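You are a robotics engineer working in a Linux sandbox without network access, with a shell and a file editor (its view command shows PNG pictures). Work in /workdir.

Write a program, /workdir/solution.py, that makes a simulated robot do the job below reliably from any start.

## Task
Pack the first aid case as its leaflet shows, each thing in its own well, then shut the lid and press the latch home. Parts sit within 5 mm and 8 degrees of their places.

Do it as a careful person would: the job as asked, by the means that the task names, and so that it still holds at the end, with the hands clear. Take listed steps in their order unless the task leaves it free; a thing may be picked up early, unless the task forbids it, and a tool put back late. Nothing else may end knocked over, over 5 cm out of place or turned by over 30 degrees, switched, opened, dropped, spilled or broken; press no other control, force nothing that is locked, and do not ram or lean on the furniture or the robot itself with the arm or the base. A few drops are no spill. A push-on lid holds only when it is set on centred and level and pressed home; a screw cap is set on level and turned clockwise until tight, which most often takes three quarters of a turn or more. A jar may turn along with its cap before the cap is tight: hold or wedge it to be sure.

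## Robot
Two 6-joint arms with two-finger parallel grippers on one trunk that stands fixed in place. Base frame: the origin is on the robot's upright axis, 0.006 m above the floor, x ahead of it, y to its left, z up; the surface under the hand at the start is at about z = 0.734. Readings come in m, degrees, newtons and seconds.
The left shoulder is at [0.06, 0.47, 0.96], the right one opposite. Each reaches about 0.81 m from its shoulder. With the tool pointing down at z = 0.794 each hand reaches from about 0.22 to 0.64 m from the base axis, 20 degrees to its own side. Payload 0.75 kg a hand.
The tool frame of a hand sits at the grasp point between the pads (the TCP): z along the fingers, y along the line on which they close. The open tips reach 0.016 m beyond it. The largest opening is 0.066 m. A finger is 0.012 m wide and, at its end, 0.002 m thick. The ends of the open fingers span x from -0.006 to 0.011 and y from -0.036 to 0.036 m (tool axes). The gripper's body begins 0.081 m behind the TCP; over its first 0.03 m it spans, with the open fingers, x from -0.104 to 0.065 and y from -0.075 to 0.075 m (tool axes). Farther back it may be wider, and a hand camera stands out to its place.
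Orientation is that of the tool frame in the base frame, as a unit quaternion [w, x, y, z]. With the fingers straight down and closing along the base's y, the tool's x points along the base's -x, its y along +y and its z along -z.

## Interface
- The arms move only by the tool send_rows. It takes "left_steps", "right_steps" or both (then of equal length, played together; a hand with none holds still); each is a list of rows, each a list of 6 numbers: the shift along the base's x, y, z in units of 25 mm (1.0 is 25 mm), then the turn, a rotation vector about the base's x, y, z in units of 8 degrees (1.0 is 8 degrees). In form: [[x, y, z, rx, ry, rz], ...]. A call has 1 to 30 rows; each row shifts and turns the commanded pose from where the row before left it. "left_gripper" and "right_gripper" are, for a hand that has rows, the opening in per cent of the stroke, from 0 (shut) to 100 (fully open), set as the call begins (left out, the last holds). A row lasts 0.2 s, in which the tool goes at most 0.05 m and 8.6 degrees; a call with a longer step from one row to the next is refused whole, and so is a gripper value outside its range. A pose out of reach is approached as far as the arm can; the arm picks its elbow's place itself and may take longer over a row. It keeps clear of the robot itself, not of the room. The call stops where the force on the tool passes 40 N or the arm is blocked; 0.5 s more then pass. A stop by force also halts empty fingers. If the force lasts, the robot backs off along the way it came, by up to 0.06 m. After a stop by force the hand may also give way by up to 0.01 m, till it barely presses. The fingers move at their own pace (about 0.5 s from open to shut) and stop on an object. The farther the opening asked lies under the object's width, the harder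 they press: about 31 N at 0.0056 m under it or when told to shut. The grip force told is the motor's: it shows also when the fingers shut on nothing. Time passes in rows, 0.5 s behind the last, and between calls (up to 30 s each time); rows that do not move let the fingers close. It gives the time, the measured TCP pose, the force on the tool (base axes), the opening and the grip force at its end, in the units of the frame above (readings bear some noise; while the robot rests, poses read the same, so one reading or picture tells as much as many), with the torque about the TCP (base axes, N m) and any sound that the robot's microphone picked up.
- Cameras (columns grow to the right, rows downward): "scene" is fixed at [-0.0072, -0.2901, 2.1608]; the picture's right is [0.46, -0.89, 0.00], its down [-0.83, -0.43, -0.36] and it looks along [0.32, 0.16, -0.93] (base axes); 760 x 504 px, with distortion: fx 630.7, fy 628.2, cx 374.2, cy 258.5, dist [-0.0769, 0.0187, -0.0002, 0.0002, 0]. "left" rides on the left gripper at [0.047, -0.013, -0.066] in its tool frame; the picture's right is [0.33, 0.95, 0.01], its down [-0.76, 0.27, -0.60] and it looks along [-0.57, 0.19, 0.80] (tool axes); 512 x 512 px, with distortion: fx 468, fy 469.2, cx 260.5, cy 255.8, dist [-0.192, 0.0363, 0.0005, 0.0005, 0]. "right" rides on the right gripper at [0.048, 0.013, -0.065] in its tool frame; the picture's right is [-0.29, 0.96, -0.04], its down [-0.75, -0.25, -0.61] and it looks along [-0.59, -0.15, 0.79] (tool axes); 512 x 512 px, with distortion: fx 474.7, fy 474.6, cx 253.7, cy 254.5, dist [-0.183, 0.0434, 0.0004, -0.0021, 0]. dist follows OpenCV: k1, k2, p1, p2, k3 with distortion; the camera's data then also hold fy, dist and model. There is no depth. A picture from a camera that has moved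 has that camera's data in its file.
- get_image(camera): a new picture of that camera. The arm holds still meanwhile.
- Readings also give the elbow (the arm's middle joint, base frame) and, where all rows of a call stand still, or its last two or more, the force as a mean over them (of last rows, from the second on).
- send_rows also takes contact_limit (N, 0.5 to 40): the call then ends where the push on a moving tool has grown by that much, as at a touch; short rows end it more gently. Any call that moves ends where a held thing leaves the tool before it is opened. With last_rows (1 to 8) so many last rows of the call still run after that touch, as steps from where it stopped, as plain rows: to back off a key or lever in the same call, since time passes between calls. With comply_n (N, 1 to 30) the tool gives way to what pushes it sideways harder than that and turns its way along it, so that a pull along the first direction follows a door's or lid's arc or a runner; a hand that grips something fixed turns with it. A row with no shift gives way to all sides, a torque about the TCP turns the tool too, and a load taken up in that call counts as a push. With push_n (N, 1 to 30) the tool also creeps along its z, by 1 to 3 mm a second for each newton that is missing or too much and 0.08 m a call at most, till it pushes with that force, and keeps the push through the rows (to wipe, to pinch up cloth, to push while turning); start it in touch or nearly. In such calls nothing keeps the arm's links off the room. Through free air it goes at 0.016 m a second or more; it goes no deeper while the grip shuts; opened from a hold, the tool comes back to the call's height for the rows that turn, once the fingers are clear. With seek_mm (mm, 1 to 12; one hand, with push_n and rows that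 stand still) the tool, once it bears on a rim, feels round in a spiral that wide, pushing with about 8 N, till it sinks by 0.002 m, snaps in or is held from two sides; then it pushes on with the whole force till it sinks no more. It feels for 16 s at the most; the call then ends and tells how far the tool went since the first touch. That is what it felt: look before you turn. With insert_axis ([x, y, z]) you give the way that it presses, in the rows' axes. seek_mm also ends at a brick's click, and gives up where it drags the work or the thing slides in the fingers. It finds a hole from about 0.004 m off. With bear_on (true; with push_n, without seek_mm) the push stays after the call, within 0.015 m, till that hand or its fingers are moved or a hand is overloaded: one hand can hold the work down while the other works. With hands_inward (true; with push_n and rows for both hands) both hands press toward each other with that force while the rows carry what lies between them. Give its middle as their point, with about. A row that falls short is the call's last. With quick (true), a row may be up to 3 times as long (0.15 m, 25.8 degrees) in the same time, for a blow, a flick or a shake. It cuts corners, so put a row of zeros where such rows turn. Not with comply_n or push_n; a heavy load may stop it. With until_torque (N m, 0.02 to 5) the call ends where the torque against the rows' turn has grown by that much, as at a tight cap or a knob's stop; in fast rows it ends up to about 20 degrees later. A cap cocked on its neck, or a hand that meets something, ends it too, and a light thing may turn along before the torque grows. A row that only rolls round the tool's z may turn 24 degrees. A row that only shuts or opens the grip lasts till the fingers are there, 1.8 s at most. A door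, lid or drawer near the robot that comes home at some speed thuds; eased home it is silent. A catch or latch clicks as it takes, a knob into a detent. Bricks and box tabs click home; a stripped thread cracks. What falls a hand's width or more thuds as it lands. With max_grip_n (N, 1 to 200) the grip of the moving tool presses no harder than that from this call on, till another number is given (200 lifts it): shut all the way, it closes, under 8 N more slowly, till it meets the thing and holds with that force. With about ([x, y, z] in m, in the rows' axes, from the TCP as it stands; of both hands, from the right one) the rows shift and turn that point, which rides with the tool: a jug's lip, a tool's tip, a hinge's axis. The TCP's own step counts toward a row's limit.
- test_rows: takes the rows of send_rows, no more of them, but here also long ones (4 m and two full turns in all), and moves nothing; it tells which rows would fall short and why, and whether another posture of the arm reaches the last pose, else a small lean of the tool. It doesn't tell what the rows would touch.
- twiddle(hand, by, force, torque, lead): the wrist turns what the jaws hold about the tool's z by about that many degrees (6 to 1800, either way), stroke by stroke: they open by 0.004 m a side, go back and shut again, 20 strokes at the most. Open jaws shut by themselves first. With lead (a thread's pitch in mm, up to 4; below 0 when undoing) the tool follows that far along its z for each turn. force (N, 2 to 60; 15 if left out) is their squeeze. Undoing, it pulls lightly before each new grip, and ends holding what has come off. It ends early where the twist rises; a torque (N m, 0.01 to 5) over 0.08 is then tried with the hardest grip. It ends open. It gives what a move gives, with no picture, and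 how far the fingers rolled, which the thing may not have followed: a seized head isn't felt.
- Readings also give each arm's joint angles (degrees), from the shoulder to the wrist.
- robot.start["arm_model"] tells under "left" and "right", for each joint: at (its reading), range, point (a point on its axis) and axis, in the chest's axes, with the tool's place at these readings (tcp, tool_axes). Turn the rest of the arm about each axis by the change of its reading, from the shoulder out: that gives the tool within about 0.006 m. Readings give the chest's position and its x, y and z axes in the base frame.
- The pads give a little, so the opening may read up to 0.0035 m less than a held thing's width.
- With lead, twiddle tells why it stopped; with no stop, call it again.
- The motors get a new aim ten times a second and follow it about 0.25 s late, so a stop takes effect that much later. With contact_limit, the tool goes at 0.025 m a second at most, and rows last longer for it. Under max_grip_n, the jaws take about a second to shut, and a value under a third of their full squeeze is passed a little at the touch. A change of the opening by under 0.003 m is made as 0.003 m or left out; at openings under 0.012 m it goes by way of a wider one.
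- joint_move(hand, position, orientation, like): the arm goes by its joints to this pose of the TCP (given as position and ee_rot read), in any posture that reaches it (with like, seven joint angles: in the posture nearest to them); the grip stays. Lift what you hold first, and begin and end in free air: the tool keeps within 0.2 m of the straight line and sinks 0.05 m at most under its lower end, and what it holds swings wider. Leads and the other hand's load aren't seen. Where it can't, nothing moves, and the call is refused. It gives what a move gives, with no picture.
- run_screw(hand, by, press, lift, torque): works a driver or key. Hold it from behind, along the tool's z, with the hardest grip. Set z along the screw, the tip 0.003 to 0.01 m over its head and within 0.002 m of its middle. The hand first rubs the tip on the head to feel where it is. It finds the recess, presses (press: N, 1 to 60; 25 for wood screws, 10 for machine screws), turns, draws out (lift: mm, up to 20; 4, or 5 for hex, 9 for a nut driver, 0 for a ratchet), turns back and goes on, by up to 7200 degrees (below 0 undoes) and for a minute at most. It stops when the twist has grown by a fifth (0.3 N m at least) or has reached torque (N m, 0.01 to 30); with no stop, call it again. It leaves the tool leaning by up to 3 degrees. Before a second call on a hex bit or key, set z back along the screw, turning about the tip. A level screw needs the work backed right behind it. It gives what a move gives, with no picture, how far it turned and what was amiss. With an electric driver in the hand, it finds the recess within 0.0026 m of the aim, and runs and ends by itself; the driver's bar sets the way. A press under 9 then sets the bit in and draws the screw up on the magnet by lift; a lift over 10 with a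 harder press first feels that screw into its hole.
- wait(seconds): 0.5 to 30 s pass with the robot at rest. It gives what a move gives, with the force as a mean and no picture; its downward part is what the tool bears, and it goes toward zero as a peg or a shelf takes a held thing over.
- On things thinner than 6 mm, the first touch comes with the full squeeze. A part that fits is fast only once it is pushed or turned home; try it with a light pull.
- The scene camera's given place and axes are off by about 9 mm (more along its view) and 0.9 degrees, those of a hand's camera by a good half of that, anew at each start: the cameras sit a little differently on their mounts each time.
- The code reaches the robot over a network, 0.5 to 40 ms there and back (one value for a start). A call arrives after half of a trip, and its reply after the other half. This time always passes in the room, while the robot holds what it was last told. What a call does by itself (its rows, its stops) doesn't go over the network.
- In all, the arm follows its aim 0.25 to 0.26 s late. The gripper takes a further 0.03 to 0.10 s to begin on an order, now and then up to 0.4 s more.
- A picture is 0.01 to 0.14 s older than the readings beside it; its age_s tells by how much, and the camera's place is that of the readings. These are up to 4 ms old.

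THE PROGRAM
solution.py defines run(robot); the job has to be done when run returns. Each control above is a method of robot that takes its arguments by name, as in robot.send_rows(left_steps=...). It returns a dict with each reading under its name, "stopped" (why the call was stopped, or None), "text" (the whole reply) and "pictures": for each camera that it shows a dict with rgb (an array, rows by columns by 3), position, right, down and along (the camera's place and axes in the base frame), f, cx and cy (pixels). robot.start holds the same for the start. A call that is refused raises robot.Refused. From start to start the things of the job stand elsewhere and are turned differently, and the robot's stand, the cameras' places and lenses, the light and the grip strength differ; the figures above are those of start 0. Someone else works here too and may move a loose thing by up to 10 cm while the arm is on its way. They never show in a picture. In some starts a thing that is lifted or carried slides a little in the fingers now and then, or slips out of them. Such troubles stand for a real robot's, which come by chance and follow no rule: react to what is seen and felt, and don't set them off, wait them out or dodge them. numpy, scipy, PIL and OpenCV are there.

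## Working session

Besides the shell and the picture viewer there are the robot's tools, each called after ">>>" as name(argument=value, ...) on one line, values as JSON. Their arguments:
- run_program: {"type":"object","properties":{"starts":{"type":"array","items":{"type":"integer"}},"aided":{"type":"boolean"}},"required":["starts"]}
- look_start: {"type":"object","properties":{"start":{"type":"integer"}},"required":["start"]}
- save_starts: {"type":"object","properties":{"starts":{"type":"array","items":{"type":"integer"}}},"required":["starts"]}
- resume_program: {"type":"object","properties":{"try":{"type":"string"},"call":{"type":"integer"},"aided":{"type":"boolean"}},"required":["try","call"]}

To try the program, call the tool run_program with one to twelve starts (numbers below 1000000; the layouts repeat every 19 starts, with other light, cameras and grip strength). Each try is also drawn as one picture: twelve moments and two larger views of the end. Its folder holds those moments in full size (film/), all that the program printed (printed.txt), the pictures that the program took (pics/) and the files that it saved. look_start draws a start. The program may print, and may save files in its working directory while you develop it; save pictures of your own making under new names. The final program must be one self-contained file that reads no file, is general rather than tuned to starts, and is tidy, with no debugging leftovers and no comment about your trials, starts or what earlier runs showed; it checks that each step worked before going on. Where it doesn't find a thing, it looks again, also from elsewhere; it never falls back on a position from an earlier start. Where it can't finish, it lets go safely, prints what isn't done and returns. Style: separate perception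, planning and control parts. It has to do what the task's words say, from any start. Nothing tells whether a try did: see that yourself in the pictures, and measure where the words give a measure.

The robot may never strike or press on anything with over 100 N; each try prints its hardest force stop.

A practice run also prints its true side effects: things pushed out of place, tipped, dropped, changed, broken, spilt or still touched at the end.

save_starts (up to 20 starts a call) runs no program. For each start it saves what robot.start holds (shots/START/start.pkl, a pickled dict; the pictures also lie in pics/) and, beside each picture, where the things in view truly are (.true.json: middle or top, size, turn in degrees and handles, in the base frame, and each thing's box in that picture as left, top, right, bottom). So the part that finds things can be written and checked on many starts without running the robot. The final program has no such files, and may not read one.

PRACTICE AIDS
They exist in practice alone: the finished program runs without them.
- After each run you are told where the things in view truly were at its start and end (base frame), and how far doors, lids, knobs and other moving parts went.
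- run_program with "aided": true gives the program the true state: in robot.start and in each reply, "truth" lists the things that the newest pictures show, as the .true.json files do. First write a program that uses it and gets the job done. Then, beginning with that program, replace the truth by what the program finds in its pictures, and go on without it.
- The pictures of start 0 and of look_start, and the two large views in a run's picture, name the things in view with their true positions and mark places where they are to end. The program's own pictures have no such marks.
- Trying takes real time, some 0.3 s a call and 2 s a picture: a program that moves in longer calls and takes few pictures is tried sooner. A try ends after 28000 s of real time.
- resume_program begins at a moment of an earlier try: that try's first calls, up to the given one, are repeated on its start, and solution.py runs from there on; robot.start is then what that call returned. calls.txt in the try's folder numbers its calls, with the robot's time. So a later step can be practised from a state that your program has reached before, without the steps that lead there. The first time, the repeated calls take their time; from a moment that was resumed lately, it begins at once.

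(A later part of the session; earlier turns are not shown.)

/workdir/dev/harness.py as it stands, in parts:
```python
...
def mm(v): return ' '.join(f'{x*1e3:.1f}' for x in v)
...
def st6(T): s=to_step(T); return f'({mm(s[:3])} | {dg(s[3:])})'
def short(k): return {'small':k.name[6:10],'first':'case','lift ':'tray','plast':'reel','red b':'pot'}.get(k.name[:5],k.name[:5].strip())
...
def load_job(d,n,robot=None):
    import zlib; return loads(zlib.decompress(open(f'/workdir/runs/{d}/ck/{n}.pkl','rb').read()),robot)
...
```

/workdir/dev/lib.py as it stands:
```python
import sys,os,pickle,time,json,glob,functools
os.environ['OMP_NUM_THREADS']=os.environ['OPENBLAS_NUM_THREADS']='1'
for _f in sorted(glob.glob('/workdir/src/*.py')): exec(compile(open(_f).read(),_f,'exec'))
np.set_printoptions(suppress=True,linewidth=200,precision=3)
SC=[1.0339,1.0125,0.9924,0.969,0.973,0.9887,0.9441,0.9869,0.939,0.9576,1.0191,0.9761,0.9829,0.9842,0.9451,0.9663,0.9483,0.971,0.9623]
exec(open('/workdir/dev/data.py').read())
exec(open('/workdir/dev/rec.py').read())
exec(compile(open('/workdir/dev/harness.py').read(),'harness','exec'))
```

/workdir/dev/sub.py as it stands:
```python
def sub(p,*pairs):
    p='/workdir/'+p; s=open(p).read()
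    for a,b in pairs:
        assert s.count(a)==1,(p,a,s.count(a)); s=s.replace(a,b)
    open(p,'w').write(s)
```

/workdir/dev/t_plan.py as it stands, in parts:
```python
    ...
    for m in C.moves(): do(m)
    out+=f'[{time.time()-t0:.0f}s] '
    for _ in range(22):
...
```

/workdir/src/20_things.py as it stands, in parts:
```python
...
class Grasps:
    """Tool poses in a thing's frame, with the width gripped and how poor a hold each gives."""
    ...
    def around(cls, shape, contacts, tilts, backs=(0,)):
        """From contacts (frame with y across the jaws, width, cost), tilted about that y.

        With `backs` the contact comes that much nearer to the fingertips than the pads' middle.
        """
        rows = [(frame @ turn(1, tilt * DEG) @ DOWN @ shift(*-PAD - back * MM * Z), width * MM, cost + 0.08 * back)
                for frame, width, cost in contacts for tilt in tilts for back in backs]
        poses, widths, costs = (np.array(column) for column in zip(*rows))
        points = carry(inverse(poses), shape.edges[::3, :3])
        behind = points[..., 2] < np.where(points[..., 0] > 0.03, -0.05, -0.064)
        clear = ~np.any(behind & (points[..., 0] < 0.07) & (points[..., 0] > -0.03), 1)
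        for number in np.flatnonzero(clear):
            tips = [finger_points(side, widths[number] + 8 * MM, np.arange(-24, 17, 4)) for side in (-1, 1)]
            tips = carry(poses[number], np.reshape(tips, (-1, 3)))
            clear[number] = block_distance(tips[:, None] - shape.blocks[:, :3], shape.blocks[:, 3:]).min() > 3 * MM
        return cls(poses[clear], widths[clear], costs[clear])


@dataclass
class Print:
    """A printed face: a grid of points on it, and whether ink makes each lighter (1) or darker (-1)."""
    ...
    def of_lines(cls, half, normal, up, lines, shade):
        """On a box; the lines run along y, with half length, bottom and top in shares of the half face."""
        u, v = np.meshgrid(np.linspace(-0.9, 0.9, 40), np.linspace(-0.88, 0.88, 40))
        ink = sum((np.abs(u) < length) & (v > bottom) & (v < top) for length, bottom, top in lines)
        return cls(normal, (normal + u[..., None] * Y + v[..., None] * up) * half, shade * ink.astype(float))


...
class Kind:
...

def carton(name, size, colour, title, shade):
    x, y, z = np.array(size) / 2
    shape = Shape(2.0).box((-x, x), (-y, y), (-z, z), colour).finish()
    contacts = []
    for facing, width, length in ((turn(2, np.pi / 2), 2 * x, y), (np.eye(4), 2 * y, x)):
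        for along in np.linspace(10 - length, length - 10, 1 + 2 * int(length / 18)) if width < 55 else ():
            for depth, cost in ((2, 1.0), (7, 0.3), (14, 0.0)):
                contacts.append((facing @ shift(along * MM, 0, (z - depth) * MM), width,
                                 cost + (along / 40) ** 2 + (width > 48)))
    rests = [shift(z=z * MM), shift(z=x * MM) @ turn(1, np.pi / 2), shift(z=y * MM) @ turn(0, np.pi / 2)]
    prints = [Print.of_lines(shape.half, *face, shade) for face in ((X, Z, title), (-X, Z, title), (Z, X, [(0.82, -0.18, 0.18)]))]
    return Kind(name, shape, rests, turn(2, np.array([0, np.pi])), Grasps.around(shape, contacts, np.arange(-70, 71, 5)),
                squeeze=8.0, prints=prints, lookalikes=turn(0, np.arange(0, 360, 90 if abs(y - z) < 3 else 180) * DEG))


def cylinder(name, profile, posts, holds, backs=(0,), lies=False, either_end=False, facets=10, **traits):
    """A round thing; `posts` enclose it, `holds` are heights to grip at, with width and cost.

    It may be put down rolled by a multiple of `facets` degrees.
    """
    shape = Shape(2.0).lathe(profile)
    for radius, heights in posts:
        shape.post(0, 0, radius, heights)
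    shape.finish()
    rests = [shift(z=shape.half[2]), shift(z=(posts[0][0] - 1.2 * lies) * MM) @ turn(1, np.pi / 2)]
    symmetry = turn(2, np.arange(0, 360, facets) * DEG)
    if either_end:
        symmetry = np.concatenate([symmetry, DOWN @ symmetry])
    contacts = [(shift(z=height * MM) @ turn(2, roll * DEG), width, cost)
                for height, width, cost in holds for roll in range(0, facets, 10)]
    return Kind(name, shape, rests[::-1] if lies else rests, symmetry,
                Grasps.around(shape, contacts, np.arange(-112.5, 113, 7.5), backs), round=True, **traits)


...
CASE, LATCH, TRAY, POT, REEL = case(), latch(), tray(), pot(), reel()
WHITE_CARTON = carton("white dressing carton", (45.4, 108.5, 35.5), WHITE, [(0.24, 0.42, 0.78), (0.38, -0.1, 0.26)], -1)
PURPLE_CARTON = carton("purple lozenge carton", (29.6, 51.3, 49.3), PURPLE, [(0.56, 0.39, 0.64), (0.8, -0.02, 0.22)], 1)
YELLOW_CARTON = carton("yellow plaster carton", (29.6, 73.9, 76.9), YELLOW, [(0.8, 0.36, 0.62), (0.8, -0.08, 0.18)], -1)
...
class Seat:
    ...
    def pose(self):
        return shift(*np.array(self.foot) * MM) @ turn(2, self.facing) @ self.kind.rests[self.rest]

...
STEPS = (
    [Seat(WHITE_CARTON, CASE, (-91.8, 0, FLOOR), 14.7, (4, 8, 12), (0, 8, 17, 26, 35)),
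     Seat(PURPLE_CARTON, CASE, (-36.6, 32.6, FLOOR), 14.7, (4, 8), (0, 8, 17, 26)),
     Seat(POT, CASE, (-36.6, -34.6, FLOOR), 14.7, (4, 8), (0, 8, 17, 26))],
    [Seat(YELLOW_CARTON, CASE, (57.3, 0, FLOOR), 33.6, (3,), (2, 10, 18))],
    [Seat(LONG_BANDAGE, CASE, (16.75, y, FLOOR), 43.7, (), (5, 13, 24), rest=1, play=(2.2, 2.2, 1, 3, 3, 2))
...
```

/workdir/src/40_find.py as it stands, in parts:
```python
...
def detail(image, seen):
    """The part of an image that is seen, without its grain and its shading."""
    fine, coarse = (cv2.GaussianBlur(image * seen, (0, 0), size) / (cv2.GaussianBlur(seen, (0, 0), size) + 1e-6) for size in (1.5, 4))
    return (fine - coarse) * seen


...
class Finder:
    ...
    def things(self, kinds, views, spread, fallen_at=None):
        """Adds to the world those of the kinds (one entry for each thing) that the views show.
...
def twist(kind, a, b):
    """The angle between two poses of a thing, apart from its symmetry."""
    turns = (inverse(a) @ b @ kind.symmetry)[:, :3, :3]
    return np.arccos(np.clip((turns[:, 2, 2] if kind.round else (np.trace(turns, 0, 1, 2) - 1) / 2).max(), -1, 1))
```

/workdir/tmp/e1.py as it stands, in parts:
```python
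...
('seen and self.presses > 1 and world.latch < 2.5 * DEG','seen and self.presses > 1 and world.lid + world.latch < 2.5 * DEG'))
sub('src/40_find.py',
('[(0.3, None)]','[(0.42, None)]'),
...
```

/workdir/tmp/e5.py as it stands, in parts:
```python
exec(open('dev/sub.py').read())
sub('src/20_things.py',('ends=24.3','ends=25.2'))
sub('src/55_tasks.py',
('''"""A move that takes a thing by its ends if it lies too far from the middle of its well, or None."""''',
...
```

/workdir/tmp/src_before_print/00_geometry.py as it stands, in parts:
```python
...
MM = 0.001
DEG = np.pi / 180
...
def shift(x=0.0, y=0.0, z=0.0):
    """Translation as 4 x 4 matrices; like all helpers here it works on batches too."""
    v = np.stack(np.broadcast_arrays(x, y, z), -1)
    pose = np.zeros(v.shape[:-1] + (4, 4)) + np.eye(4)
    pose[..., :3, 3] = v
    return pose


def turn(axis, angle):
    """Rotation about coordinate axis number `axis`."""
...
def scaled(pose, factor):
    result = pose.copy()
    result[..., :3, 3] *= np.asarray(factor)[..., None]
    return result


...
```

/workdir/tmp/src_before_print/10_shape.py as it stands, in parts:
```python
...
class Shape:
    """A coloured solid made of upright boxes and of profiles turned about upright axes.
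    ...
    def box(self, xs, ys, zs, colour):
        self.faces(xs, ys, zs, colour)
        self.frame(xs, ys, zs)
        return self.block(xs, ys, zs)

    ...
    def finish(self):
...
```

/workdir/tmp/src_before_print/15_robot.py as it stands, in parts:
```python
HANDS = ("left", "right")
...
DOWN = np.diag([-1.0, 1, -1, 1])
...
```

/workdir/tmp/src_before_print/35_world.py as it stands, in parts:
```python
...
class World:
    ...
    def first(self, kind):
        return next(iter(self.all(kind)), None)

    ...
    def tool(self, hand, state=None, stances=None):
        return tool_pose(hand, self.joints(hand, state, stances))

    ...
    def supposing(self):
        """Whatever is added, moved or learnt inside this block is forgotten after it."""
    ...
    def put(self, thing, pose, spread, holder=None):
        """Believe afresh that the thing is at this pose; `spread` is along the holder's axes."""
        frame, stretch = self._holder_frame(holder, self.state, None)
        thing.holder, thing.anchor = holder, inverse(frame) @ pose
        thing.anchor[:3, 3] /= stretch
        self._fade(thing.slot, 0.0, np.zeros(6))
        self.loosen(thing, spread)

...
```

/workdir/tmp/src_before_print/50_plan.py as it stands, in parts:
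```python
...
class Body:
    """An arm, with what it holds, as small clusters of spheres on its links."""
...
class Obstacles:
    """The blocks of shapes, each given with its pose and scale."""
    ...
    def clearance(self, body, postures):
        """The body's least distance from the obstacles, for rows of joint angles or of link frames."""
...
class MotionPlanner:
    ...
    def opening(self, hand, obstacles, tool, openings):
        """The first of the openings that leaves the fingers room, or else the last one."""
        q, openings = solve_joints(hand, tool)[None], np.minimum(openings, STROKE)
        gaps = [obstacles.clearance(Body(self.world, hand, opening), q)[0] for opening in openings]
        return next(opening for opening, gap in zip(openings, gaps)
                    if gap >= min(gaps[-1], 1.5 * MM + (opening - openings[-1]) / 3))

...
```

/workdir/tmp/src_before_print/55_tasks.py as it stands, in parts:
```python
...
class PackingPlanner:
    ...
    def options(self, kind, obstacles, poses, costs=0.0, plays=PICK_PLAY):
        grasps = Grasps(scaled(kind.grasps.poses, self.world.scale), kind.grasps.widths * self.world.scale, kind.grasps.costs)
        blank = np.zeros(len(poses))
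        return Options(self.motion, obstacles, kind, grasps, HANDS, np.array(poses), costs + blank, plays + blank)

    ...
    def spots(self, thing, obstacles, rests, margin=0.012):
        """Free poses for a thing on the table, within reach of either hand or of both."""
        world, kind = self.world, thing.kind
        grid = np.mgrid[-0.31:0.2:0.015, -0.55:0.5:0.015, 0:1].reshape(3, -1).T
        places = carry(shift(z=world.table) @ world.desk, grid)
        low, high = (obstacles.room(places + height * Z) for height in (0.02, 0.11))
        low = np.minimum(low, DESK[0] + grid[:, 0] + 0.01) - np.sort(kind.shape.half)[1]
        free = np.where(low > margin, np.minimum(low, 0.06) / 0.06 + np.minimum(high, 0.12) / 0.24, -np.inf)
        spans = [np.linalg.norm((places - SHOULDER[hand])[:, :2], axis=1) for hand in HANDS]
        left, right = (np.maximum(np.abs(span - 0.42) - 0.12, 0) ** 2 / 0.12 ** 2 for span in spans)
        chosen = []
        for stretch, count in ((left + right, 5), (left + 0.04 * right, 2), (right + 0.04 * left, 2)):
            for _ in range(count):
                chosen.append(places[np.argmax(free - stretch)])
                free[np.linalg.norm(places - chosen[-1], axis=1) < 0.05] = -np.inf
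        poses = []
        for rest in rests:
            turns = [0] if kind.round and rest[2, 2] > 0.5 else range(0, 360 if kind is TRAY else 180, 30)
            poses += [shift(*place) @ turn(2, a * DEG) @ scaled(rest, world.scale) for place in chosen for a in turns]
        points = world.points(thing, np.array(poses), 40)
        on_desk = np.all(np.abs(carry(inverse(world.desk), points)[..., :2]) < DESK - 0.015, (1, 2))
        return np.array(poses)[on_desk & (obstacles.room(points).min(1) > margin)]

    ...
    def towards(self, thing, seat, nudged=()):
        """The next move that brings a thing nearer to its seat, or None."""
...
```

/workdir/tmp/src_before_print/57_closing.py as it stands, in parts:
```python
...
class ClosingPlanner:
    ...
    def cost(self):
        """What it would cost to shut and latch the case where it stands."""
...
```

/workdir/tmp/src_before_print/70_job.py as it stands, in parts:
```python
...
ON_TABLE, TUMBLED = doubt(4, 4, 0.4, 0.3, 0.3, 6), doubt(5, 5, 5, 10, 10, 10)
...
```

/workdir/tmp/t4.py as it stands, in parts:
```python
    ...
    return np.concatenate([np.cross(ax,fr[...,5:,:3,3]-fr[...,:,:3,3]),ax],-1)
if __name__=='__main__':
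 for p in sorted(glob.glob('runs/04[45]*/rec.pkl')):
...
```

```bash
cd /workdir && cat src/15_robot.py src/60_control.py
```

```text
HANDS = ("left", "right")
SHOULDER = {"left": np.array([0.06, 0.47, 0.96]), "right": np.array([0.06, -0.47, 0.96])}
MIRROR = {"left": np.array([-1, 1, 1, -1, 1, -1]), "right": np.ones(6)}
ELBOW, FOREARM, WRIST = (0.05955, 0.0, 0.3), 0.3, 0.1998
LOWEST = np.array([-100, -70, 27, -160, 11, -171]) * DEG
HIGHEST = np.array([100, 69.3, 165, 160, 122, 171]) * DEG
AXES = (2, 1, 1, 2, 1, 2)
MASSES = ((1, 0.80, (0.012, 0, 0.207)), (2, 0.79, (0, 0, 0.106)), (3, 0.32, (0, 0, -0.049)),
          (4, 0.41, (0.01, 0, 0.047)), (5, 0.72, (-0.01, 0, -0.1)))  # link, kg, centre
STROKE = 0.066
PAD = np.array([2.5, 0, 6]) * MM  # the middle of the pads in the tool frame
TIP = np.array([2.5, 0, 16]) * MM  # between the fingertips
DOWN = np.diag([-1.0, 1, -1, 1])
# Cross-sections of a finger: tool z, half its width, its inner and outer face from the pad.
FINGER = np.array([(-72, 20, 6, 28), (-52, 20, 6, 28), (-45, 29, 5, 28), (-35, 23, 4, 25),
                   (-20, 17, 3, 18), (0, 10, 1, 8), (16, 5, 0, 2)])
PALM = (Shape().block((-21, 21), (-75, 75), (-97, -72)).block((-31, 31), (-75, 75), (-104, -90))
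        .block((-32, 32), (-36, 36), (-215, -97)).block((-106, -25), (-22, 22), (-135, -96))
        .block((25, 66), (-28, 28), (-115, -88)))
LIMBS = {1: Shape().block((-45, 100), (-60, 60), (0, 345)), 2: Shape().block((-42, 42), (-48, 48), (-40, 330))}


def link_frames(hand, q):
    """The frames of the six links at joint angles q; the last one is the tool's."""
    before = (SHOULDER[hand], (0, 0, 0), ELBOW, (0, 0, FOREARM), (0, 0, 0), (0, 0, WRIST))
    frames = [np.eye(4)]
    for joint, (offset, axis) in enumerate(zip(before, AXES)):
        frames.append(frames[-1] @ shift(*offset) @ turn(axis, q[..., joint]))
    return np.stack(frames[1:], -3)


def tool_pose(hand, q):
    return link_frames(hand, q)[..., 5, :, :]


def solve_joints(hand, pose):
    """Joint angles, elbow up, for tool poses; out of reach the elbow comes out straight."""
    wrist = pose[..., :3, 3] - WRIST * pose[..., :3, 2] - SHOULDER[hand]
    upper, crank = np.linalg.norm(ELBOW), np.arctan2(ELBOW[0], ELBOW[2])
    span = np.linalg.norm(wrist, axis=-1)
    rise = np.arccos(np.clip((upper ** 2 + span ** 2 - FOREARM ** 2) / (2 * upper * span), -1, 1))
    bend = np.arccos(np.clip((span ** 2 - upper ** 2 - FOREARM ** 2) / (2 * upper * FOREARM), -1, 1))
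    waist, lean = heading(wrist), np.arccos(wrist[..., 2] / span) - rise
    rest = turn(1, -lean - bend) @ turn(2, -waist) @ pose
    return np.stack([waist, lean - crank, bend + crank, heading(rest[..., :3, 2]),
                     np.arccos(np.clip(rest[..., 2, 2], -1, 1)),
                     np.arctan2(rest[..., 2, 1], -rest[..., 2, 0])], -1)


def shoulder_gap(q):
    """How far the middle of the hand keeps from its own shoulder."""
    bend, swivel, pitch = q[..., 2], q[..., 3], q[..., 4]
    x = 0.15 * np.sin(pitch) * np.cos(swivel) + ELBOW[0] * np.cos(bend) - ELBOW[2] * np.sin(bend)
    z = 0.15 * np.cos(pitch) + FOREARM + ELBOW[0] * np.sin(bend) + ELBOW[2] * np.cos(bend)
    return np.sqrt(x ** 2 + (0.15 * np.sin(pitch) * np.sin(swivel)) ** 2 + z ** 2)


def weight_torques(hand, q):
    frames, torques = link_frames(hand, q), np.zeros(q.shape)
    for link, mass, centre in MASSES:
        place = carry(frames[..., link, :, :], np.array([centre]))[..., 0, :]
        for joint in range(link + 1):
            moment = np.cross(place - frames[..., joint, :3, 3], -9.81 * mass * Z)
            torques[..., joint] += (moment * frames[..., joint, :3, AXES[joint]]).sum(-1)
    return torques


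def push_torques(hand, q, force):
    """What the joints must give for the fingertips to push with a force."""
    frames = link_frames(hand, q)
    return (np.cross(carry(frames[5], TIP[None]) - frames[:, :3, 3], force) * frames[range(6), :3, AXES]).sum(1)


def finger_points(side, opening, heights):
    """Points (height, 5, 3) along the four long edges and the back of a finger."""
    half, inner, outer = (np.interp(heights, FINGER[:, 0], FINGER[:, k]) * MM for k in (1, 2, 3))
    rows = [np.c_[PAD[0] + k * half, side * (opening / 2 + face), np.asarray(heights) * MM]
            for k, face in ((-1, inner), (1, inner), (-1, outer), (0, outer), (1, outer))]
    return np.stack(rows, 1)


def hand_shape(opening, scale):
    """The gripper as the cameras see it, in the units of things of that scale."""
    shape, heights = Shape(), np.r_[-72, -52:17:4]
    for side in (-1, 1):
        for section, below in zip(finger_points(side, opening, heights[1:]) / MM, heights):
            low, high = np.r_[section.min(0)[:2], below], section.max(0)
            shape.faces(*np.c_[low, high] / scale, BLACK)
    for block in PALM.blocks / MM / scale:
        shape.faces(*np.c_[block[:3] - block[3:6], block[:3] + block[3:6]], BLACK)
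    return shape.finish()


def spheres_in(shape, radius):
    """Rows of centre and radius that fill the blocks of a shape."""
    rows = []
    for block in shape.blocks:
        inner = np.maximum(block[3:6] - 0.75 * radius, 0)
        grid = [middle + np.linspace(-half, half, int(np.ceil(half / (0.75 * radius))) + 1)
                for middle, half in zip(block[:3], inner)]
        rows += [(*centre, radius) for centre in itertools.product(*grid)]
    return np.array(rows)


# ==================================================================================================
# Control
# ==================================================================================================

FRICTION = np.array([0.15, 0.48, 0.3, 0.14, 0.17, 0.18]) * DEG  # how far an unloaded joint trails
DRAG = np.array([0, 0.066, 0.015, 0.03, 0.06, 0]) * DEG  # how much farther for each N m of weight
SAG = np.array([0.33, 0.145, 0.08, 0.56, 0.27, 0]) * DEG  # how far it yields for each N m


class Setback(Exception):
    """A step did not go as planned; the job takes stock and tries again."""

    def __init__(self, reason, gravity=1):
        super().__init__(reason)
        self.gravity = gravity


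def lost(thing):
    thing.astray = True
    return Setback(f"the {thing.kind.name} is not where it should be")


class Arm:
    """Moves one arm along joint paths, leading it by what its weight and friction will take."""

    def __init__(self, robot, world, hand, arms):
        self.robot, self.world, self.hand, self.arms = robot, world, hand, arms
        self.reply = robot.start
        self.gripped = None  # the width at which the jaws shut
        self.restart(np.zeros(6), 0.3)

    def _command(self, q, lead, torques):
        weight = weight_torques(self.hand, q)
        return tool_pose(self.hand, q + SAG * (torques - weight) + (FRICTION + DRAG * np.abs(weight)) * lead)

    def restart(self, lead, unborne=0.0):
        """Reckon anew, from where the arm stands, which pose the robot is aiming at."""
        q, self.lead, self.learning = self.world.stances[self.hand].q, lead, 1.0
        self.command = self._command(q, lead, unborne * weight_torques(self.hand, q))

    def _send(self, poses, **options):
        poses = np.concatenate([[self.command], poses])
        moves = np.diff(poses[:, :3, 3], axis=0) / 0.025
        turns = to_step(poses[1:] @ inverse(poses[:-1]))[:, 3:] / (8 * DEG)
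        rows = np.c_[moves, turns].tolist()
        for first in range(0, len(rows), 30):
            self.reply = self.robot.send_rows(**{f"{self.hand}_steps": rows[first:first + 30]}, **options)
            for hand in HANDS:
                self.world.move(hand, read_joints(self.reply, hand), self.reply[f"{hand}_width"])
            if self.reply["stopped"]:
                for arm in self.arms.values():
                    arm.restart(np.zeros(6), 0.3)
                raise Setback(self.reply["stopped"])
            if "out of reach" in self.reply["text"]:
                raise self._halt("a pose is out of reach")
        self.command = poses[-1]

    def _halt(self, reason):
        self.restart(self.lead)
        return Setback(reason)

    def follow(self, legs, pace=0.04, learning=0.2, push=0 * Z, **options):
        """Go along legs (arrays of true joint angles), easing in and out of each.

        With `learning`, that share of the miss at the end is made up for in all later moves.
        """
        rows, here = [], self.world.stances[self.hand].q
        state = self.world.state
        for leg in legs:
            way = np.vstack([here, leg - self.world.zero(self.hand) - state[DRIFT[self.hand]]])
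            sense = np.clip((way[1:] - here) / (0.2 * DEG) + self.world.stances[self.hand].sense, -1, 1)
            way[1:] += sense * state[PLAY[self.hand]]
            rows += self._rows(way, pace, push_torques(self.hand, way[-1], push))
            here = way[-1]
        self._send(self._limit([self.command] + rows), **options)
        miss = read_tool(self.reply, self.hand)[:3, 3] - tool_pose(self.hand, here)[:3, 3]
        if not learning:
            return
        if np.linalg.norm(miss) > 0.04:
            raise self._halt("the arm has not followed")
        if np.linalg.norm(miss) > 0.008 and self.learning < 0.4:
            self.learning = 0.6
        else:
            error = to_step(inverse(tool_pose(self.hand, here)) @ read_tool(self.reply, self.hand)) * [0, 0, 0, 1, 1, 1]
            gain, self.learning = max(learning, self.learning), self.learning / (1 + self.learning)
            self.command = shift(*gain * miss) @ self.command @ to_pose(gain * error)

    def _rows(self, way, pace, torques):
        tools = tool_pose(self.hand, way)
        turning = np.linalg.norm(to_step(inverse(tools[:-1]) @ tools[1:])[:, 3:], axis=1)
        marks = np.r_[0, np.cumsum(np.maximum(travel(way[1:], way[:-1]) / pace, turning / (7 * DEG)) + 1e-6)]
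        count = int(marks[-1]) + 3
        speed = np.minimum(np.minimum(np.arange(1, count + 1) / 2, np.arange(count, 0, -1) / 3), 1)
        at = np.r_[0, np.cumsum(speed)] / speed.sum() * marks[-1]
        q = np.stack([np.interp(at, marks, column) for column in way.T], 1)
        leads = []
        for change in np.diff(q, axis=0):
            self.lead = np.clip(0.5 * self.lead + change * count / (0.08 * DEG), -1, 1)
            leads.append(self.lead)
        return list(self._command(q, np.array(leads[:1] + leads), torques))

    @staticmethod
    def _limit(poses):
        """The poses after the first, with more put in wherever a row would be too long."""
        result = []
        for a, b in zip(poses, poses[1:]):
            step = to_step(inverse(a) @ b)
            count = 1 + int(max(np.linalg.norm(step[:3]) / 0.049, np.linalg.norm(step[3:]) / (8.4 * DEG)))
            result += list(a @ to_pose(np.arange(1, count + 1)[:, None] / count * step))
        return result

    def bear(self, way, force, give):
        """Press ever harder one way: up to that force, till something clicks or till it gives too far.

        The hand rocks a little on its fingertips, so that the elbow's friction doesn't add to the force read.
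        """
        hand, tips = self.hand, self.world.tool(self.hand) @ shift(*TIP)
        outward = unit(link_frames(hand, self.world.joints(hand))[4, :3, 3] - SHOULDER[hand])
        step = np.r_[0.15 * MM * way @ tips[:3, :3], 0.2 * DEG * (outward @ way) * np.cross(Z, outward @ tips[:3, :3])]
        for push in np.arange(force, 3, -3)[::-1]:
            gone = (self.world.tool(hand) @ shift(*TIP) - tips)[:3, 3] @ way
            if self.heard("click") or gone > give or np.linalg.norm(self.reply[f"{hand}_force"]) > 35:
                break
            self.follow([solve_joints(hand, tips @ to_pose(push * step) @ shift(*-TIP))[None]], learning=0.0, push=push * way)

    def heard(self, sound):
        return sound in self.reply["text"]

    def grip(self, opening, squeeze=None):
        options = {f"{self.hand}_gripper": float(np.clip(100 * opening / STROKE, 0, 100))}
        if squeeze:
            options["max_grip_n"] = squeeze
        self.gripped = STROKE if squeeze else None
        self._send([self.command], **options)
        self.gripped = self.world.stances[self.hand].opening if squeeze else None
        return self.world.stances[self.hand].opening

    def holds(self):
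        return self.gripped is not None and self.world.stances[self.hand].opening > max(self.gripped - 10 * MM, MM)

    def presses(self):
        return self.reply[f"{self.hand}_gripper_force"] > 0.7
```

```bash
cd /workdir && cat src/50_plan.py
```

```text
# ==================================================================================================
# Planning
# ==================================================================================================

FAR = 0.022  # clearances beyond this count as all the same
BIG = 3000
ROOM = (Shape().block((-BIG, BIG), (-BIG, BIG), (-BIG, 0)).block((345, BIG), (-BIG, BIG), (-BIG, BIG))
        .block((-BIG, BIG), (-BIG, -595), (-BIG, BIG)).block((-120, 350), (610, BIG), (0, 25))
        .block((130, 350), (610, BIG), (0, 220)))  # the table, its two walls, the next bench with its gear
STAND = Shape().block((-400, 185), (-600, 600), (0, 835)).block((-60, 60), (-60, 60), (0, 2200))
HAND = Shape().block((-106, 75), (-76, 76), (-215, -60)).block((-30, 33), (-62, 62), (-60, 16))
PALM_SPHERES = spheres_in(PALM, 11 * MM) + [0, 0, 0, 2 * MM]
LIMB_SPHERES = {link: spheres_in(shape, 40 * MM) for link, shape in LIMBS.items()}


def other_hand(hand):
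    return HANDS[hand == "left"]


def travel(a, b):
    """Roughly how far the farthest-moving part of an arm goes between two postures."""
    return np.linalg.norm((a - b) * [0.6, 0.6, 0.42, 0.2, 0.22, 0.11], axis=-1)


def tightness(gap):
    return np.where(gap > 0, 8 * np.exp(-np.abs(gap) / 0.003), np.inf)


class Body:
    """An arm, with what it holds, as small clusters of spheres on its links."""

    SIZE = 24

    def __init__(self, world, hand, opening, load=None, limbs=True):
        fingers = [finger_points(side, opening, np.arange(16, -73, -4.4)) for side in (-1, 1)]
        lens = np.r_[world.mount(hand)[:3, 3] + [3 * MM, 0, -13 * MM], 21 * MM]
        groups = [(5, np.pad(np.reshape(fingers, (-1, 3)), ((0, 0), (0, 1)))), (5, np.vstack([PALM_SPHERES, lens]))]
        if limbs:
            groups += LIMB_SPHERES.items()
        if load is not None:
            groups.append((5, np.pad(load, ((0, 0), (0, 1)))))
        clusters = [(link, cluster) for link, spheres in groups for cluster in self._split(spheres)]
        self.hand, self.links = hand, np.array([link for link, _ in clusters])
        self.spheres = np.array([cluster for _, cluster in clusters], np.float32)
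        centres = self.spheres[..., :3]
        self.middles = (centres.max(1) + centres.min(1)) / 2
        self.reaches = (np.linalg.norm(centres - self.middles[:, None], axis=-1) + self.spheres[..., 3]).max(1)

    @classmethod
    def now(cls, world, hand):
        thing = world.load(hand)
        return cls(world, hand, world.stances[hand].opening, thing and world.points(thing, world.in_hand(thing)))

    def _split(self, spheres):
        if len(spheres) <= self.SIZE:
            return [np.resize(spheres, (self.SIZE, 4))]
        order = np.argsort(spheres[:, np.ptp(spheres[:, :3], axis=0).argmax()])
        return [cluster for half in np.array_split(spheres[order], 2) for cluster in self._split(half)]


class Obstacles:
    """The blocks of shapes, each given with its pose and scale."""

    def __init__(self, placed):
        self.to_local = np.concatenate([inverse(pose @ shift(*shape.blocks[:, :3].T * scale))
                                        for shape, pose, scale in placed]).astype(np.float32)
        self.sizes = np.vstack([shape.blocks[:, 3:] * scale for shape, _, scale in placed]).astype(np.float32)

    @classmethod
    def around(cls, world, without=(), arm=None, rises=(0.0,), extra=()):
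        """The room and the things in it; also an arm, as it stands and as it may rise or sink."""
        placed = [(thing.kind.shape, world.pose(thing)) for thing in world.things
                  if thing not in without and (thing.holder not in HANDS or thing.holder == arm)]
        if world.first(CASE) not in without:
            placed += [cover for cover in world.covers() + world.ghosts if cover[0] not in without]
        placed = [(ROOM, shift(z=world.table) @ world.desk, 1), (STAND, np.eye(4), 1), *extra,
                  *((shape, pose, world.scale) for shape, pose in placed)]
        if world.leaflet:
            placed.append((*world.leaflet, 1))
        if world.unknown:
            placed.append((Shape().block((230, 950), (-900, 650), (0, world.unknown / MM)), shift(z=world.table), 1))
        if arm:
            frames = link_frames(arm, world.joints(arm))
            placed += [(shape, shift(z=rise) @ frames[link], 1) for link, shape in {**LIMBS, 5: HAND}.items() for rise in rises]
        return cls(placed)

    def distances(self, points):
        """From each point to each block."""
        local = points.astype(np.float32) @ self.to_local[:, :3, :3].reshape(-1, 3).T
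        return block_distance(local.reshape(points.shape[:-1] + (-1, 3)) + self.to_local[:, :3, 3], self.sizes)

    def room(self, points):
        """From each point to the nearest obstacle other than the table, which comes first."""
        return self.distances(points)[..., 1:].min(-1)

    def clearance(self, body, postures):
        """The body's least distance from the obstacles, for rows of joint angles or of link frames."""
        result = np.full(len(postures), FAR)
        for first in range(0, len(postures), 100):
            part = postures[first:first + 100]
            frames = link_frames(body.hand, part) if part.ndim == 2 else np.broadcast_to(part, (len(part), 6, 4, 4))
            frames = frames.astype(np.float32)[:, body.links]
            rough = self.distances(carry(frames, body.middles[:, None])[:, :, 0]) - body.reaches[:, None]
            row, cluster, block = np.nonzero(rough < FAR)
            spheres = body.spheres[cluster]
            local = carry(self.to_local[block] @ frames[row, cluster], spheres[..., :3])
            gaps = block_distance(local, self.sizes[block, None]) - spheres[..., 3]
            np.minimum.at(result, first + row, gaps.min(1, initial=FAR))
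        return result


class MotionPlanner:
    """Postures and ways for one arm at a time."""

    def __init__(self, world):
        self.world = world
        self.random = np.random.default_rng(0)

    def strain(self, hand, q):
        """How close joint angles come to the ends of their ranges; infinite if the arm can't take them."""
        read = q - self.world.zero(hand)
        slack = np.minimum(read - LOWEST, HIGHEST - read) / (np.array([3, 3, 9, 3, 6, 3]) * DEG)
        return np.where((slack.min(-1) > 0) & (shoulder_gap(q) > 0.2), 2 * np.exp(-np.maximum(slack, 0)).sum(-1), np.inf)

    def reaches(self, hand, tools):
        return np.isfinite(self.strain(hand, solve_joints(hand, tools))).all()

    def line(self, hand, start, end):
        """Joint angles along a straight way of the tool."""
        step = to_step(inverse(start) @ end)
        count = 2 + int(max(np.linalg.norm(step[:3]) / 0.012, np.linalg.norm(step[3:]) / (5 * DEG)))
        return solve_joints(hand, start @ to_pose(np.linspace(0, 1, count)[1:, None] * step))

    def _probe(self, body, obstacles, tool, ways, lengths):
        """Poses, joint angles, clearances and summed-up costs along straight ways from a tool pose."""
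        poses = shift(*np.moveaxis(ways[:, None] * lengths[:, None], -1, 0)) @ tool
        q = solve_joints(body.hand, poses)
        gap = obstacles.clearance(body, q.reshape(-1, 6)).reshape(q.shape[:2])
        strain = np.minimum(self.strain(body.hand, q), np.where(lengths < 0.015, 3, np.inf))
        cost = np.cumsum(np.exp(-np.maximum(gap, -6 * MM) / 0.003), 1) + 0.1 * np.maximum.accumulate(strain, 1)
        return poses, q, gap, cost + 0.3 * (1 - ways[:, 2:])

    def back_off(self, body, obstacles, tool):
        """The best short shift out of a grip; if it can, it keeps the thing midway between the jaws."""
        pitch, sideways = np.mgrid[-75:76:15, -24:25:12].reshape(2, -1) * DEG
        ways = -(tool @ turn(1, pitch) @ turn(0, sideways))[:, :3, 2]
        cost = self._probe(body, obstacles, tool, ways, np.arange(5, 26, 5) * MM)[3][:, -1]
        return 25 * MM * ways[np.argmin(cost + 20 * np.abs(sideways) + 20 * np.maximum(0.4 - ways[:, 2], 0))]

    def way_out(self, body, obstacles, tool, least=0.03, graze=MM):
        """A tool pose in open space with a clear straight way to this one, or None."""
        ways = [carry(turn(2, a * DEG) @ turn(1, b * DEG), Z[None])[0] for b in (12, 30, 55) for a in range(0, 360, 45)]
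        ways = np.array([Z, -tool[:3, 2], unit(Z - tool[:3, 2]), unit(Z - tool[2, 1] * tool[:3, 1])] + ways)
        lengths = np.r_[0:20:4, 20:151:10] * MM
        poses, q, gap, cost = self._probe(body, obstacles, tool, ways, lengths)
        barred = (np.abs(q - q[0, 0]).max(-1) > 70 * DEG) | (gap < min(gap[0, 0], 0) - graze)
        cost += lengths + 100 * np.maximum(0.019 - gap, 0)
        cost[np.logical_or.accumulate(barred, 1) | (lengths < least) | (gap < 0.007)] = np.inf
        return poses[np.unravel_index(cost.argmin(), cost.shape)] if np.isfinite(cost.min()) else None

    def opening(self, hand, obstacles, tool, openings):
        """The first of the openings that leaves the fingers room, or else the last one."""
        q, openings = solve_joints(hand, tool)[None], np.minimum(openings, STROKE)
        gaps = [obstacles.clearance(Body(self.world, hand, opening), q)[0] for opening in openings]
        return next(opening for opening, gap in zip(openings, gaps)
                    if gap >= min(gaps[-1], 1.5 * MM + (opening - openings[-1]) / 3))

    def route(self, hand, end):
        """Postures to go through to another one, straight in joint space; None if there is no way."""
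        return next(filter(None, (self._route(hand, end, margin * MM) for margin in (21, 15, 10, 7))), None)

    def _route(self, hand, end, margin):
        body, start = Body.now(self.world, hand), self.world.joints(hand)
        obstacles = Obstacles.around(self.world, arm=other_hand(hand))
        at_ends = obstacles.clearance(body, np.array([start, end]))

        def clear(a, b):
            way = np.linspace(a, b, 3 + int(travel(a, b) / 0.015))
            needed = [gap - 2 * MM + 0.1 * travel(way, q) for gap, q in zip(at_ends, (start, end))]
            return (shoulder_gap(way).min() > min(0.17, shoulder_gap(start) - 0.01)
                    and np.all(obstacles.clearance(body, way) >= np.minimum(np.minimum(*needed), margin)))

        if clear(start, end):
            return [end]
        part = self.random.choice([0, 0, 0.25, 0.5, 0.75, 1, 1], (400, 1))
        lift, fold = self.random.uniform(0, 1, (2, 400, 1)) ** 1.5
        change = lift * [0, -55, 0, 0, 35, 0] + fold * [0, -35, 55, 0, -15, 0]
        vias = start + part * (end - start) + (change + (lift + fold) * self.random.normal(0, 10, (400, 6))) * DEG
        nearby = shift(*self.random.normal(0.05 * Z, 0.07, (100, 3)).T)[:, None] @ tool_pose(hand, np.array([start, end]))
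        vias = self.random.permutation(np.vstack([vias, *solve_joints(hand, nearby)]))
        vias = vias[np.isfinite(self.strain(hand, vias))]
        nodes = np.vstack([start, end, vias[obstacles.clearance(body, vias) > margin][:180]])
        lengths, passed = travel(nodes[:, None], nodes) + 0.12, set()
        for _ in range(500):
            after = dijkstra(lengths, indices=1, return_predecessors=True)[1]
            if after[0] < 0:
                break
            path = [0]
            while path[-1] != 1:
                path.append(after[path[-1]])
            for a, b in zip(path, path[1:]):
                if (a, b) not in passed and not clear(nodes[a], nodes[b]):
                    lengths[a, b] = lengths[b, a] = np.inf
                    lengths[[k for k in (a, b) if k > 1]] += 0.03
                    break
                passed.add((a, b))
            else:
                return list(nodes[path[1:]])
        return None

    def viewpoints(self, hand, points, distance, near=None, effort=0.25, slant=(0, 50), rises=(0.0,), unlike=()):
        """Postures from which the hand's camera sees much of the points, with that share, best first."""
        world, count = self.world, 4000
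        lens, points = world.lenses[hand], thin_out(points, 80)
        aims = points[self.random.choice(len(points), (count, 3))].mean(1)
        angles = self.random.uniform([-180, slant[0], -180], [180, slant[1], 180], (count, 3)).T * DEG
        cameras = (shift(*aims.T) @ turn(2, angles[0]) @ turn(1, angles[1]) @ turn(2, angles[2])
                   @ shift(z=distance * self.random.uniform(0.85, 1.6, count)) @ DOWN @ turn(0, -7 * DEG))
        q = solve_joints(hand, cameras @ inverse(world.mount(hand)))
        keep = self.strain(hand, q) < 1.5
        q, cameras = q[keep], cameras[keep]
        local = carry(inverse(cameras), points)
        sharpness = np.minimum(distance / np.linalg.norm(local, axis=-1), 1)
        seen = sharpness * lens.shows(lens.project(local)) * (local[..., 2] > 0.08) / len(points)
        loss = effort * travel(q, world.joints(hand) if near is None else near) + 0.3 * (1 + cameras[:, 2, 2])
        for place in unlike:
            parallax = np.linalg.norm(unit(cameras[:, :3, 3] - points.mean(0)) - unit(place - points.mean(0)), axis=1)
            loss += np.exp(-(parallax / 0.45) ** 2)
        order = np.argsort(loss - seen.sum(1))[:500]
        obstacles = Obstacles.around(world, arm=other_hand(hand), rises=rises)
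        order = order[obstacles.clearance(Body.now(world, hand), q[order]) >= FAR][:60]
        solids = world.solids(np.eye(4))
        del solids[len(world.things) + HANDS.index(hand)]
        veils = [(shape, scaled(pose, 1 / world.scale)) for shape, pose in world.covers()]
        for k in order:
            to_camera = scaled(inverse(cameras[k]), 1 / world.scale)
            for group, through in ((solids, 0.0), (veils, 0.4)):
                depth = trace([(shape, to_camera @ pose) for shape, pose in group], local[k] / local[k, :, 2:], Z)[0]
                seen[k] *= np.where(depth * world.scale > local[k, :, 2] - 3 * MM, 1, through)
        order = order[np.argsort(loss[order] - seen[order].sum(1) / seen[order].sum(1).max(initial=0.2))]
        return [(q[k], seen[k].sum()) for k in order]
```

```bash
cd /workdir && cat > dev/t_stuck2.py <<'EOF'
exec(open('/workdir/dev/lib.py').read())
job=load_job('060_start3816',260); w,P=job.world,job.planner; t=w.first(PURPLE_CARTON)
print(mm(w.pose(t)[:3,3]-[0,0,w.table]),w.pose(t)[:3,:3].round(2),'case',st6(w.pose(w.first(CASE))))
for o in w.things: print(short(o.kind),mm(w.pose(o)[:3,3]-[0,0,w.table]),w.pose(o)[2,:3].round(1),bool(o.seat))
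ob=Obstacles.around(w,[t]); O=P.options(t.kind,ob,[w.pose(t)])
for k in np.argsort(O.cost):
    b=Body(w,HANDS[O.hand[k]],O.opening[k])
    print(O.hand[k],O.cost[k].round(1),round(O.width[k]*1e3),O.tool[k][:3,2].round(2),mm([ob.clearance(b,O.q[k][None])[0],Obstacles.around(w,w.things).clearance(b,O.q[k][None])[0]]))
EOF
python3 dev/t_stuck2.py
```

```text
356.6 -406.2 13.5 [[-0.   -0.01 -1.  ]
 [-0.   -1.    0.01]
 [-1.    0.    0.  ]] case (402.2 12.6 740.0 | -0.0 0.0 -8.5)
case 402.2 12.6 1.8 [-0. -0.  1.] False
tray 360.1 -283.3 0.0 [-0. -0.  1.] False
yello 469.2 212.1 35.9 [ 0. -0.  1.] False
long 502.6 354.2 12.8 [-1.  0. -0.] False
anti 639.0 375.7 55.2 [0. 0. 1.] False
long 608.8 256.6 13.1 [-1. -0.  0.] False
short 378.4 275.9 11.7 [-1. -0. -0.] False
long 342.5 378.0 11.1 [-1.  0. -0.] False
reel 457.2 -332.4 12.7 [0. 0. 1.] False
reel 534.3 -403.6 12.6 [0. 0. 1.] False
sali 282.2 -128.8 54.8 [0. 0. 1.] False
white 317.8 24.7 21.2 [-0.  0.  1.] True
purpl 356.6 -406.2 13.5 [-1.  0.  0.] False
pot 362.2 -15.0 26.5 [-0.  0.  1.] True
1 2.4 48 [ 0.57 -0.01 -0.82] -9.4 -9.4
1 2.6 48 [ 0.57 -0.01 -0.82] -16.0 -16.0
1 2.8 48 [ 0.5  -0.01 -0.87] -4.3 -4.3
1 2.9 48 [ 0.57 -0.01 -0.82] -20.7 -20.7
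1 2.9 48 [ 0.5  -0.01 -0.87] -10.9 -10.9
1 3.1 48 [ 0.64 -0.01 -0.77] -13.3 -13.3
1 3.2 48 [ 0.97 -0.01 -0.26] -74.7 -74.7
1 3.2 48 [ 0.82 -0.01 -0.58] -17.4 -17.4
1 3.2 48 [ 0.64 -0.01 -0.77] -19.9 -19.9
1 3.2 48 [ 0.94 -0.01 -0.34] -57.1 -57.1
1 3.3 48 [ 0.5  -0.01 -0.87] -15.6 -15.6
1 3.3 48 [ 0.76 -0.01 -0.64] -17.3 -17.3
1 3.3 48 [ 0.91 -0.01 -0.42] -39.7 -39.7
1 3.3 48 [ 0.76 -0.01 -0.64] -23.9 -23.9
1 3.3 48 [ 0.86 -0.01 -0.5 ] -26.4 -26.4
1 3.4 48 [ 0.71 -0.01 -0.71] -15.9 -15.9
1 3.4 48 [ 0.97 -0.01 -0.26] -75.0 -75.0
1 3.4 48 [ 0.71 -0.01 -0.71] -22.5 -22.5
1 3.5 48 [ 0.94 -0.01 -0.34] -57.3 -57.3
1 3.5 48 [ 0.64 -0.01 -0.77] -24.6 -24.6
1 3.6 48 [ 0.76 -0.01 -0.64] -28.6 -28.6
1 3.7 48 [ 0.71 -0.01 -0.71] -27.3 -27.3
1 3.9 48 [ 0.97 -0.01 -0.26] -75.2 -75.2
1 4.0 48 [ 0.94 -0.01 -0.34] -57.5 -57.5
1 4.0 48 [ 0.98 -0.01 -0.18] -85.0 -85.0
1 4.4 48 [ 0.5  -0.01 -0.87] -2.6 -2.6
1 4.6 48 [ 0.98 -0.01 -0.18] -92.5 -92.5
1 5.6 48 [ 0.97 -0.01 -0.26] -79.3 -79.3
1 5.8 48 [ 0.97 -0.01 -0.26] -79.5 -79.5
1 5.9 48 [ 0.94 -0.01 -0.34] -61.7 -61.7
1 5.9 48 [ 0.94 -0.01 -0.34] -62.0 -62.0
1 6.2 48 [ 0.97 -0.01 -0.26] -79.7 -79.7
1 6.2 48 [ 0.94 -0.01 -0.34] -62.2 -62.2
1 6.7 48 [ 0.91 -0.01 -0.42] -44.8 -44.8
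1 6.8 48 [ 0.91 -0.01 -0.42] -45.1 -45.1
1 6.9 48 [ 0.98 -0.01 -0.18] -84.1 -84.1
1 7.1 48 [ 0.91 -0.01 -0.42] -44.5 -44.5
```

```bash
cd /workdir && rm -rf tmp/src_before_fix3 && cp -r src tmp/src_before_fix3 && cat > tmp/e.py <<'EOF'
exec(open('dev/sub.py').read())
s=open('src/20_things.py').read()
a=s.index('def carton('); b=s.index('def cylinder(')
s=s[:a]+'''def carton(name, size, colour, title, shade):
    x, y, z = half = np.array(size) / 2
    shape = Shape(2.0).box((-x, x), (-y, y), (-z, z), colour).finish()
    sides = [np.eye(4), turn(1, np.pi / 2), turn(0, np.pi / 2)]

    def contacts(frames, depths):
        for frame, (depth, cost) in itertools.product(frames, depths):
            length, width, height = np.abs(half @ frame[:3, :3]) * [1, 2, 1]
            for along in np.linspace(10 - length, length - 10, 1 + 2 * int(length / 18)) if width < 55 else ():
                yield frame @ shift(along * MM, 0, (height - depth) * MM), round(width, 1), cost + (along / 40) ** 2 + (width > 48)

    spins = turn(2, np.arange(0, 360, 90) * DEG)
    upright = Grasps.around(shape, contacts(spins[:2], [(2, 1.0), (7, 0.3), (14, 0.0)]), np.arange(-70, 71, 5))
    toppled = Grasps.around(shape, contacts([*sides[1] @ spins, *sides[2] @ spins, *DOWN @ spins[:2]], [(9, 6.0)]),
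                            np.arange(-60, 61, 15))
    faces = (X, Z, title), (-X, Z, title), (Z, X, [(0.82, -0.18, 0.18)])
    return Kind(name, shape, [shift(z=abs(side[2, :3] @ half) * MM) @ side for side in sides], spins[::2], upright + toppled,
                squeeze=8.0, prints=[Print.of_lines(shape.half, *face, shade) for face in faces],
                lookalikes=turn(0, np.arange(0, 360, 90 if abs(y - z) < 3 else 180) * DEG))


'''+s[b:]
open('src/20_things.py','w').write(s)
sub('src/20_things.py',('''        return cls(poses[clear], widths[clear], costs[clear])
''','''        return cls(poses[clear], widths[clear], costs[clear])

    def __add__(self, other):
        return Grasps(*map(np.concatenate, zip(vars(self).values(), vars(other).values())))
'''))
sub('src/55_tasks.py',('''            turns = [0] if kind.round and rest[2, 2] > 0.5 else range(0, 360 if kind is TRAY else 180, 30)
            poses += [shift(*place) @ turn(2, a * DEG) @ scaled(rest, world.scale) for place in chosen for a in turns]
''','''            turned = turn(2, np.arange(0, 361, 30) * DEG) @ scaled(rest, world.scale)
            period = next(k for k in range(1, len(turned)) if twist(kind, rest, turned[k]) < DEG)
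            poses += [shift(*place) @ pose for place in chosen for pose in turned[:period]]
'''))
sub('src/40_find.py',('''    fine, coarse = (cv2.GaussianBlur(image * seen, (0, 0), size) / (cv2.GaussianBlur(seen, (0, 0), size) + 1e-6) for size in (1.5, 4))
''','''    fine, coarse = (cv2.GaussianBlur(image * seen, (0, 0), size) / (cv2.GaussianBlur(seen, (0, 0), size) + 1e-6)
                    for size in (1.5, 4))
'''))
EOF
python3 tmp/e.py; cat dev/t_tumble.py | head -40; cat > dev/t_stuck2.py <<'EOF'
exec(open('/workdir/dev/lib.py').read())
print([len(k.grasps.poses) for k in (WHITE_CARTON,PURPLE_CARTON,YELLOW_CARTON)])
def chain(job,t,seat):
    w,P=job.world,job.planner; out=[]
    with w.supposing():
      for i in range(6):
        t0=time.time(); m=P.towards(t,seat)
        if not m: out.append('NONE'); break
        g=m.goal
        out.append(f'{m.hand[0]} c{m.cost:.0f} w{m.width*1e3:.0f} tilt{np.arccos(-(w.pose(t)@m.grip)[2,2])/DEG:.0f} '+('seat' if isinstance(g,Seat) else f'{mm(g[:2,3])} up{g[2,:3].round().astype(int)} tilt{np.arccos(-(g@m.held)[2,2])/DEG:.0f}')+f' {time.time()-t0:.0f}s')
        if isinstance(g,Seat): break
        w.put(t,g,ON_TABLE)
    print(' | '.join(out),flush=True)
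if __name__=='__main__':
  job=load_job('060_start3816',260); w,P=job.world,job.planner; t=w.first(PURPLE_CARTON)
  chain(job,t,STEPS[0][1]); p=w.pose(t)[:3,3]
  for R,h in((turn(0,np.pi/2),25.6),(DOWN,24.6)):
    w.put(t,shift(p[0]+.05,p[1]-.03,w.table+h*MM*w.scale)@turn(2,.5)@R,ON_TABLE); chain(job,t,STEPS[0][1])
  w.things.remove(t); t=w.first(WHITE_CARTON); t.seat=None
  for R,h in((turn(1,np.pi/2),22.7),(turn(0,np.pi/2),54.2),(DOWN,17.7),(np.eye(4),17.7)):
    w.put(t,shift(p[0]+.05,p[1]-.05,w.table+h*MM*w.scale)@turn(2,1.)@R,ON_TABLE); chain(job,t,STEPS[0][0])
EOF
python3 dev/t_stuck2.py
```

```text
exec(open('/workdir/dev/lib.py').read())
cases=[('042_start198',[501,504,508,510],SHORT_BANDAGE,(0.407,-0.033,0.834))]
for d,calls,kind,tr in cases:
    L=list(views_of(d,calls)); w=L[-1][1]; V=[v for n,_,v,_ in L]
    eyes=Eyes(None,w); F=Finder(w,eyes)
    old=F._try
    def tr_(k,p,vs,sp):
        r=old(k,p,vs,sp)
        ov=[short(t.kind) for t in w.things if F._overlap(k,r[1],t,True)]
        if r[0]>.05: print('  cand',mm(p[:3,3]-tr),'axis',p[:3,2],'->',f'{r[0]:.2f}',mm(r[1][:3,3]-tr),r[1][:3,2],ov)
        return r
    F._try=tr_
    t0=time.time(); f=F.things([kind],V,TUMBLED,np.array(tr)); print(d,len(f),round(time.time()-t0,1))
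[777, 564, 555]
r c22 w47 tilt45 541.9 -243.8 up[0 1 0] tilt45 3s | r c8 w28 tilt50 seat 0s
r c8 w28 tilt55 seat 0s
r c21 w28 tilt45 541.9 -243.8 up[0 1 0] tilt135 2s | r c9 w28 tilt50 seat 0s
r c22 w34 tilt30 541.9 -243.8 up[0 1 0] tilt120 5s | r c10 w43 tilt60 seat 1s
r c11 w43 tilt55 seat 1s
r c23 w43 tilt45 385.8 -139.0 up[0 1 0] tilt135 5s | r c10 w43 tilt60 seat 2s
r c7 w43 tilt0 seat 1s
```

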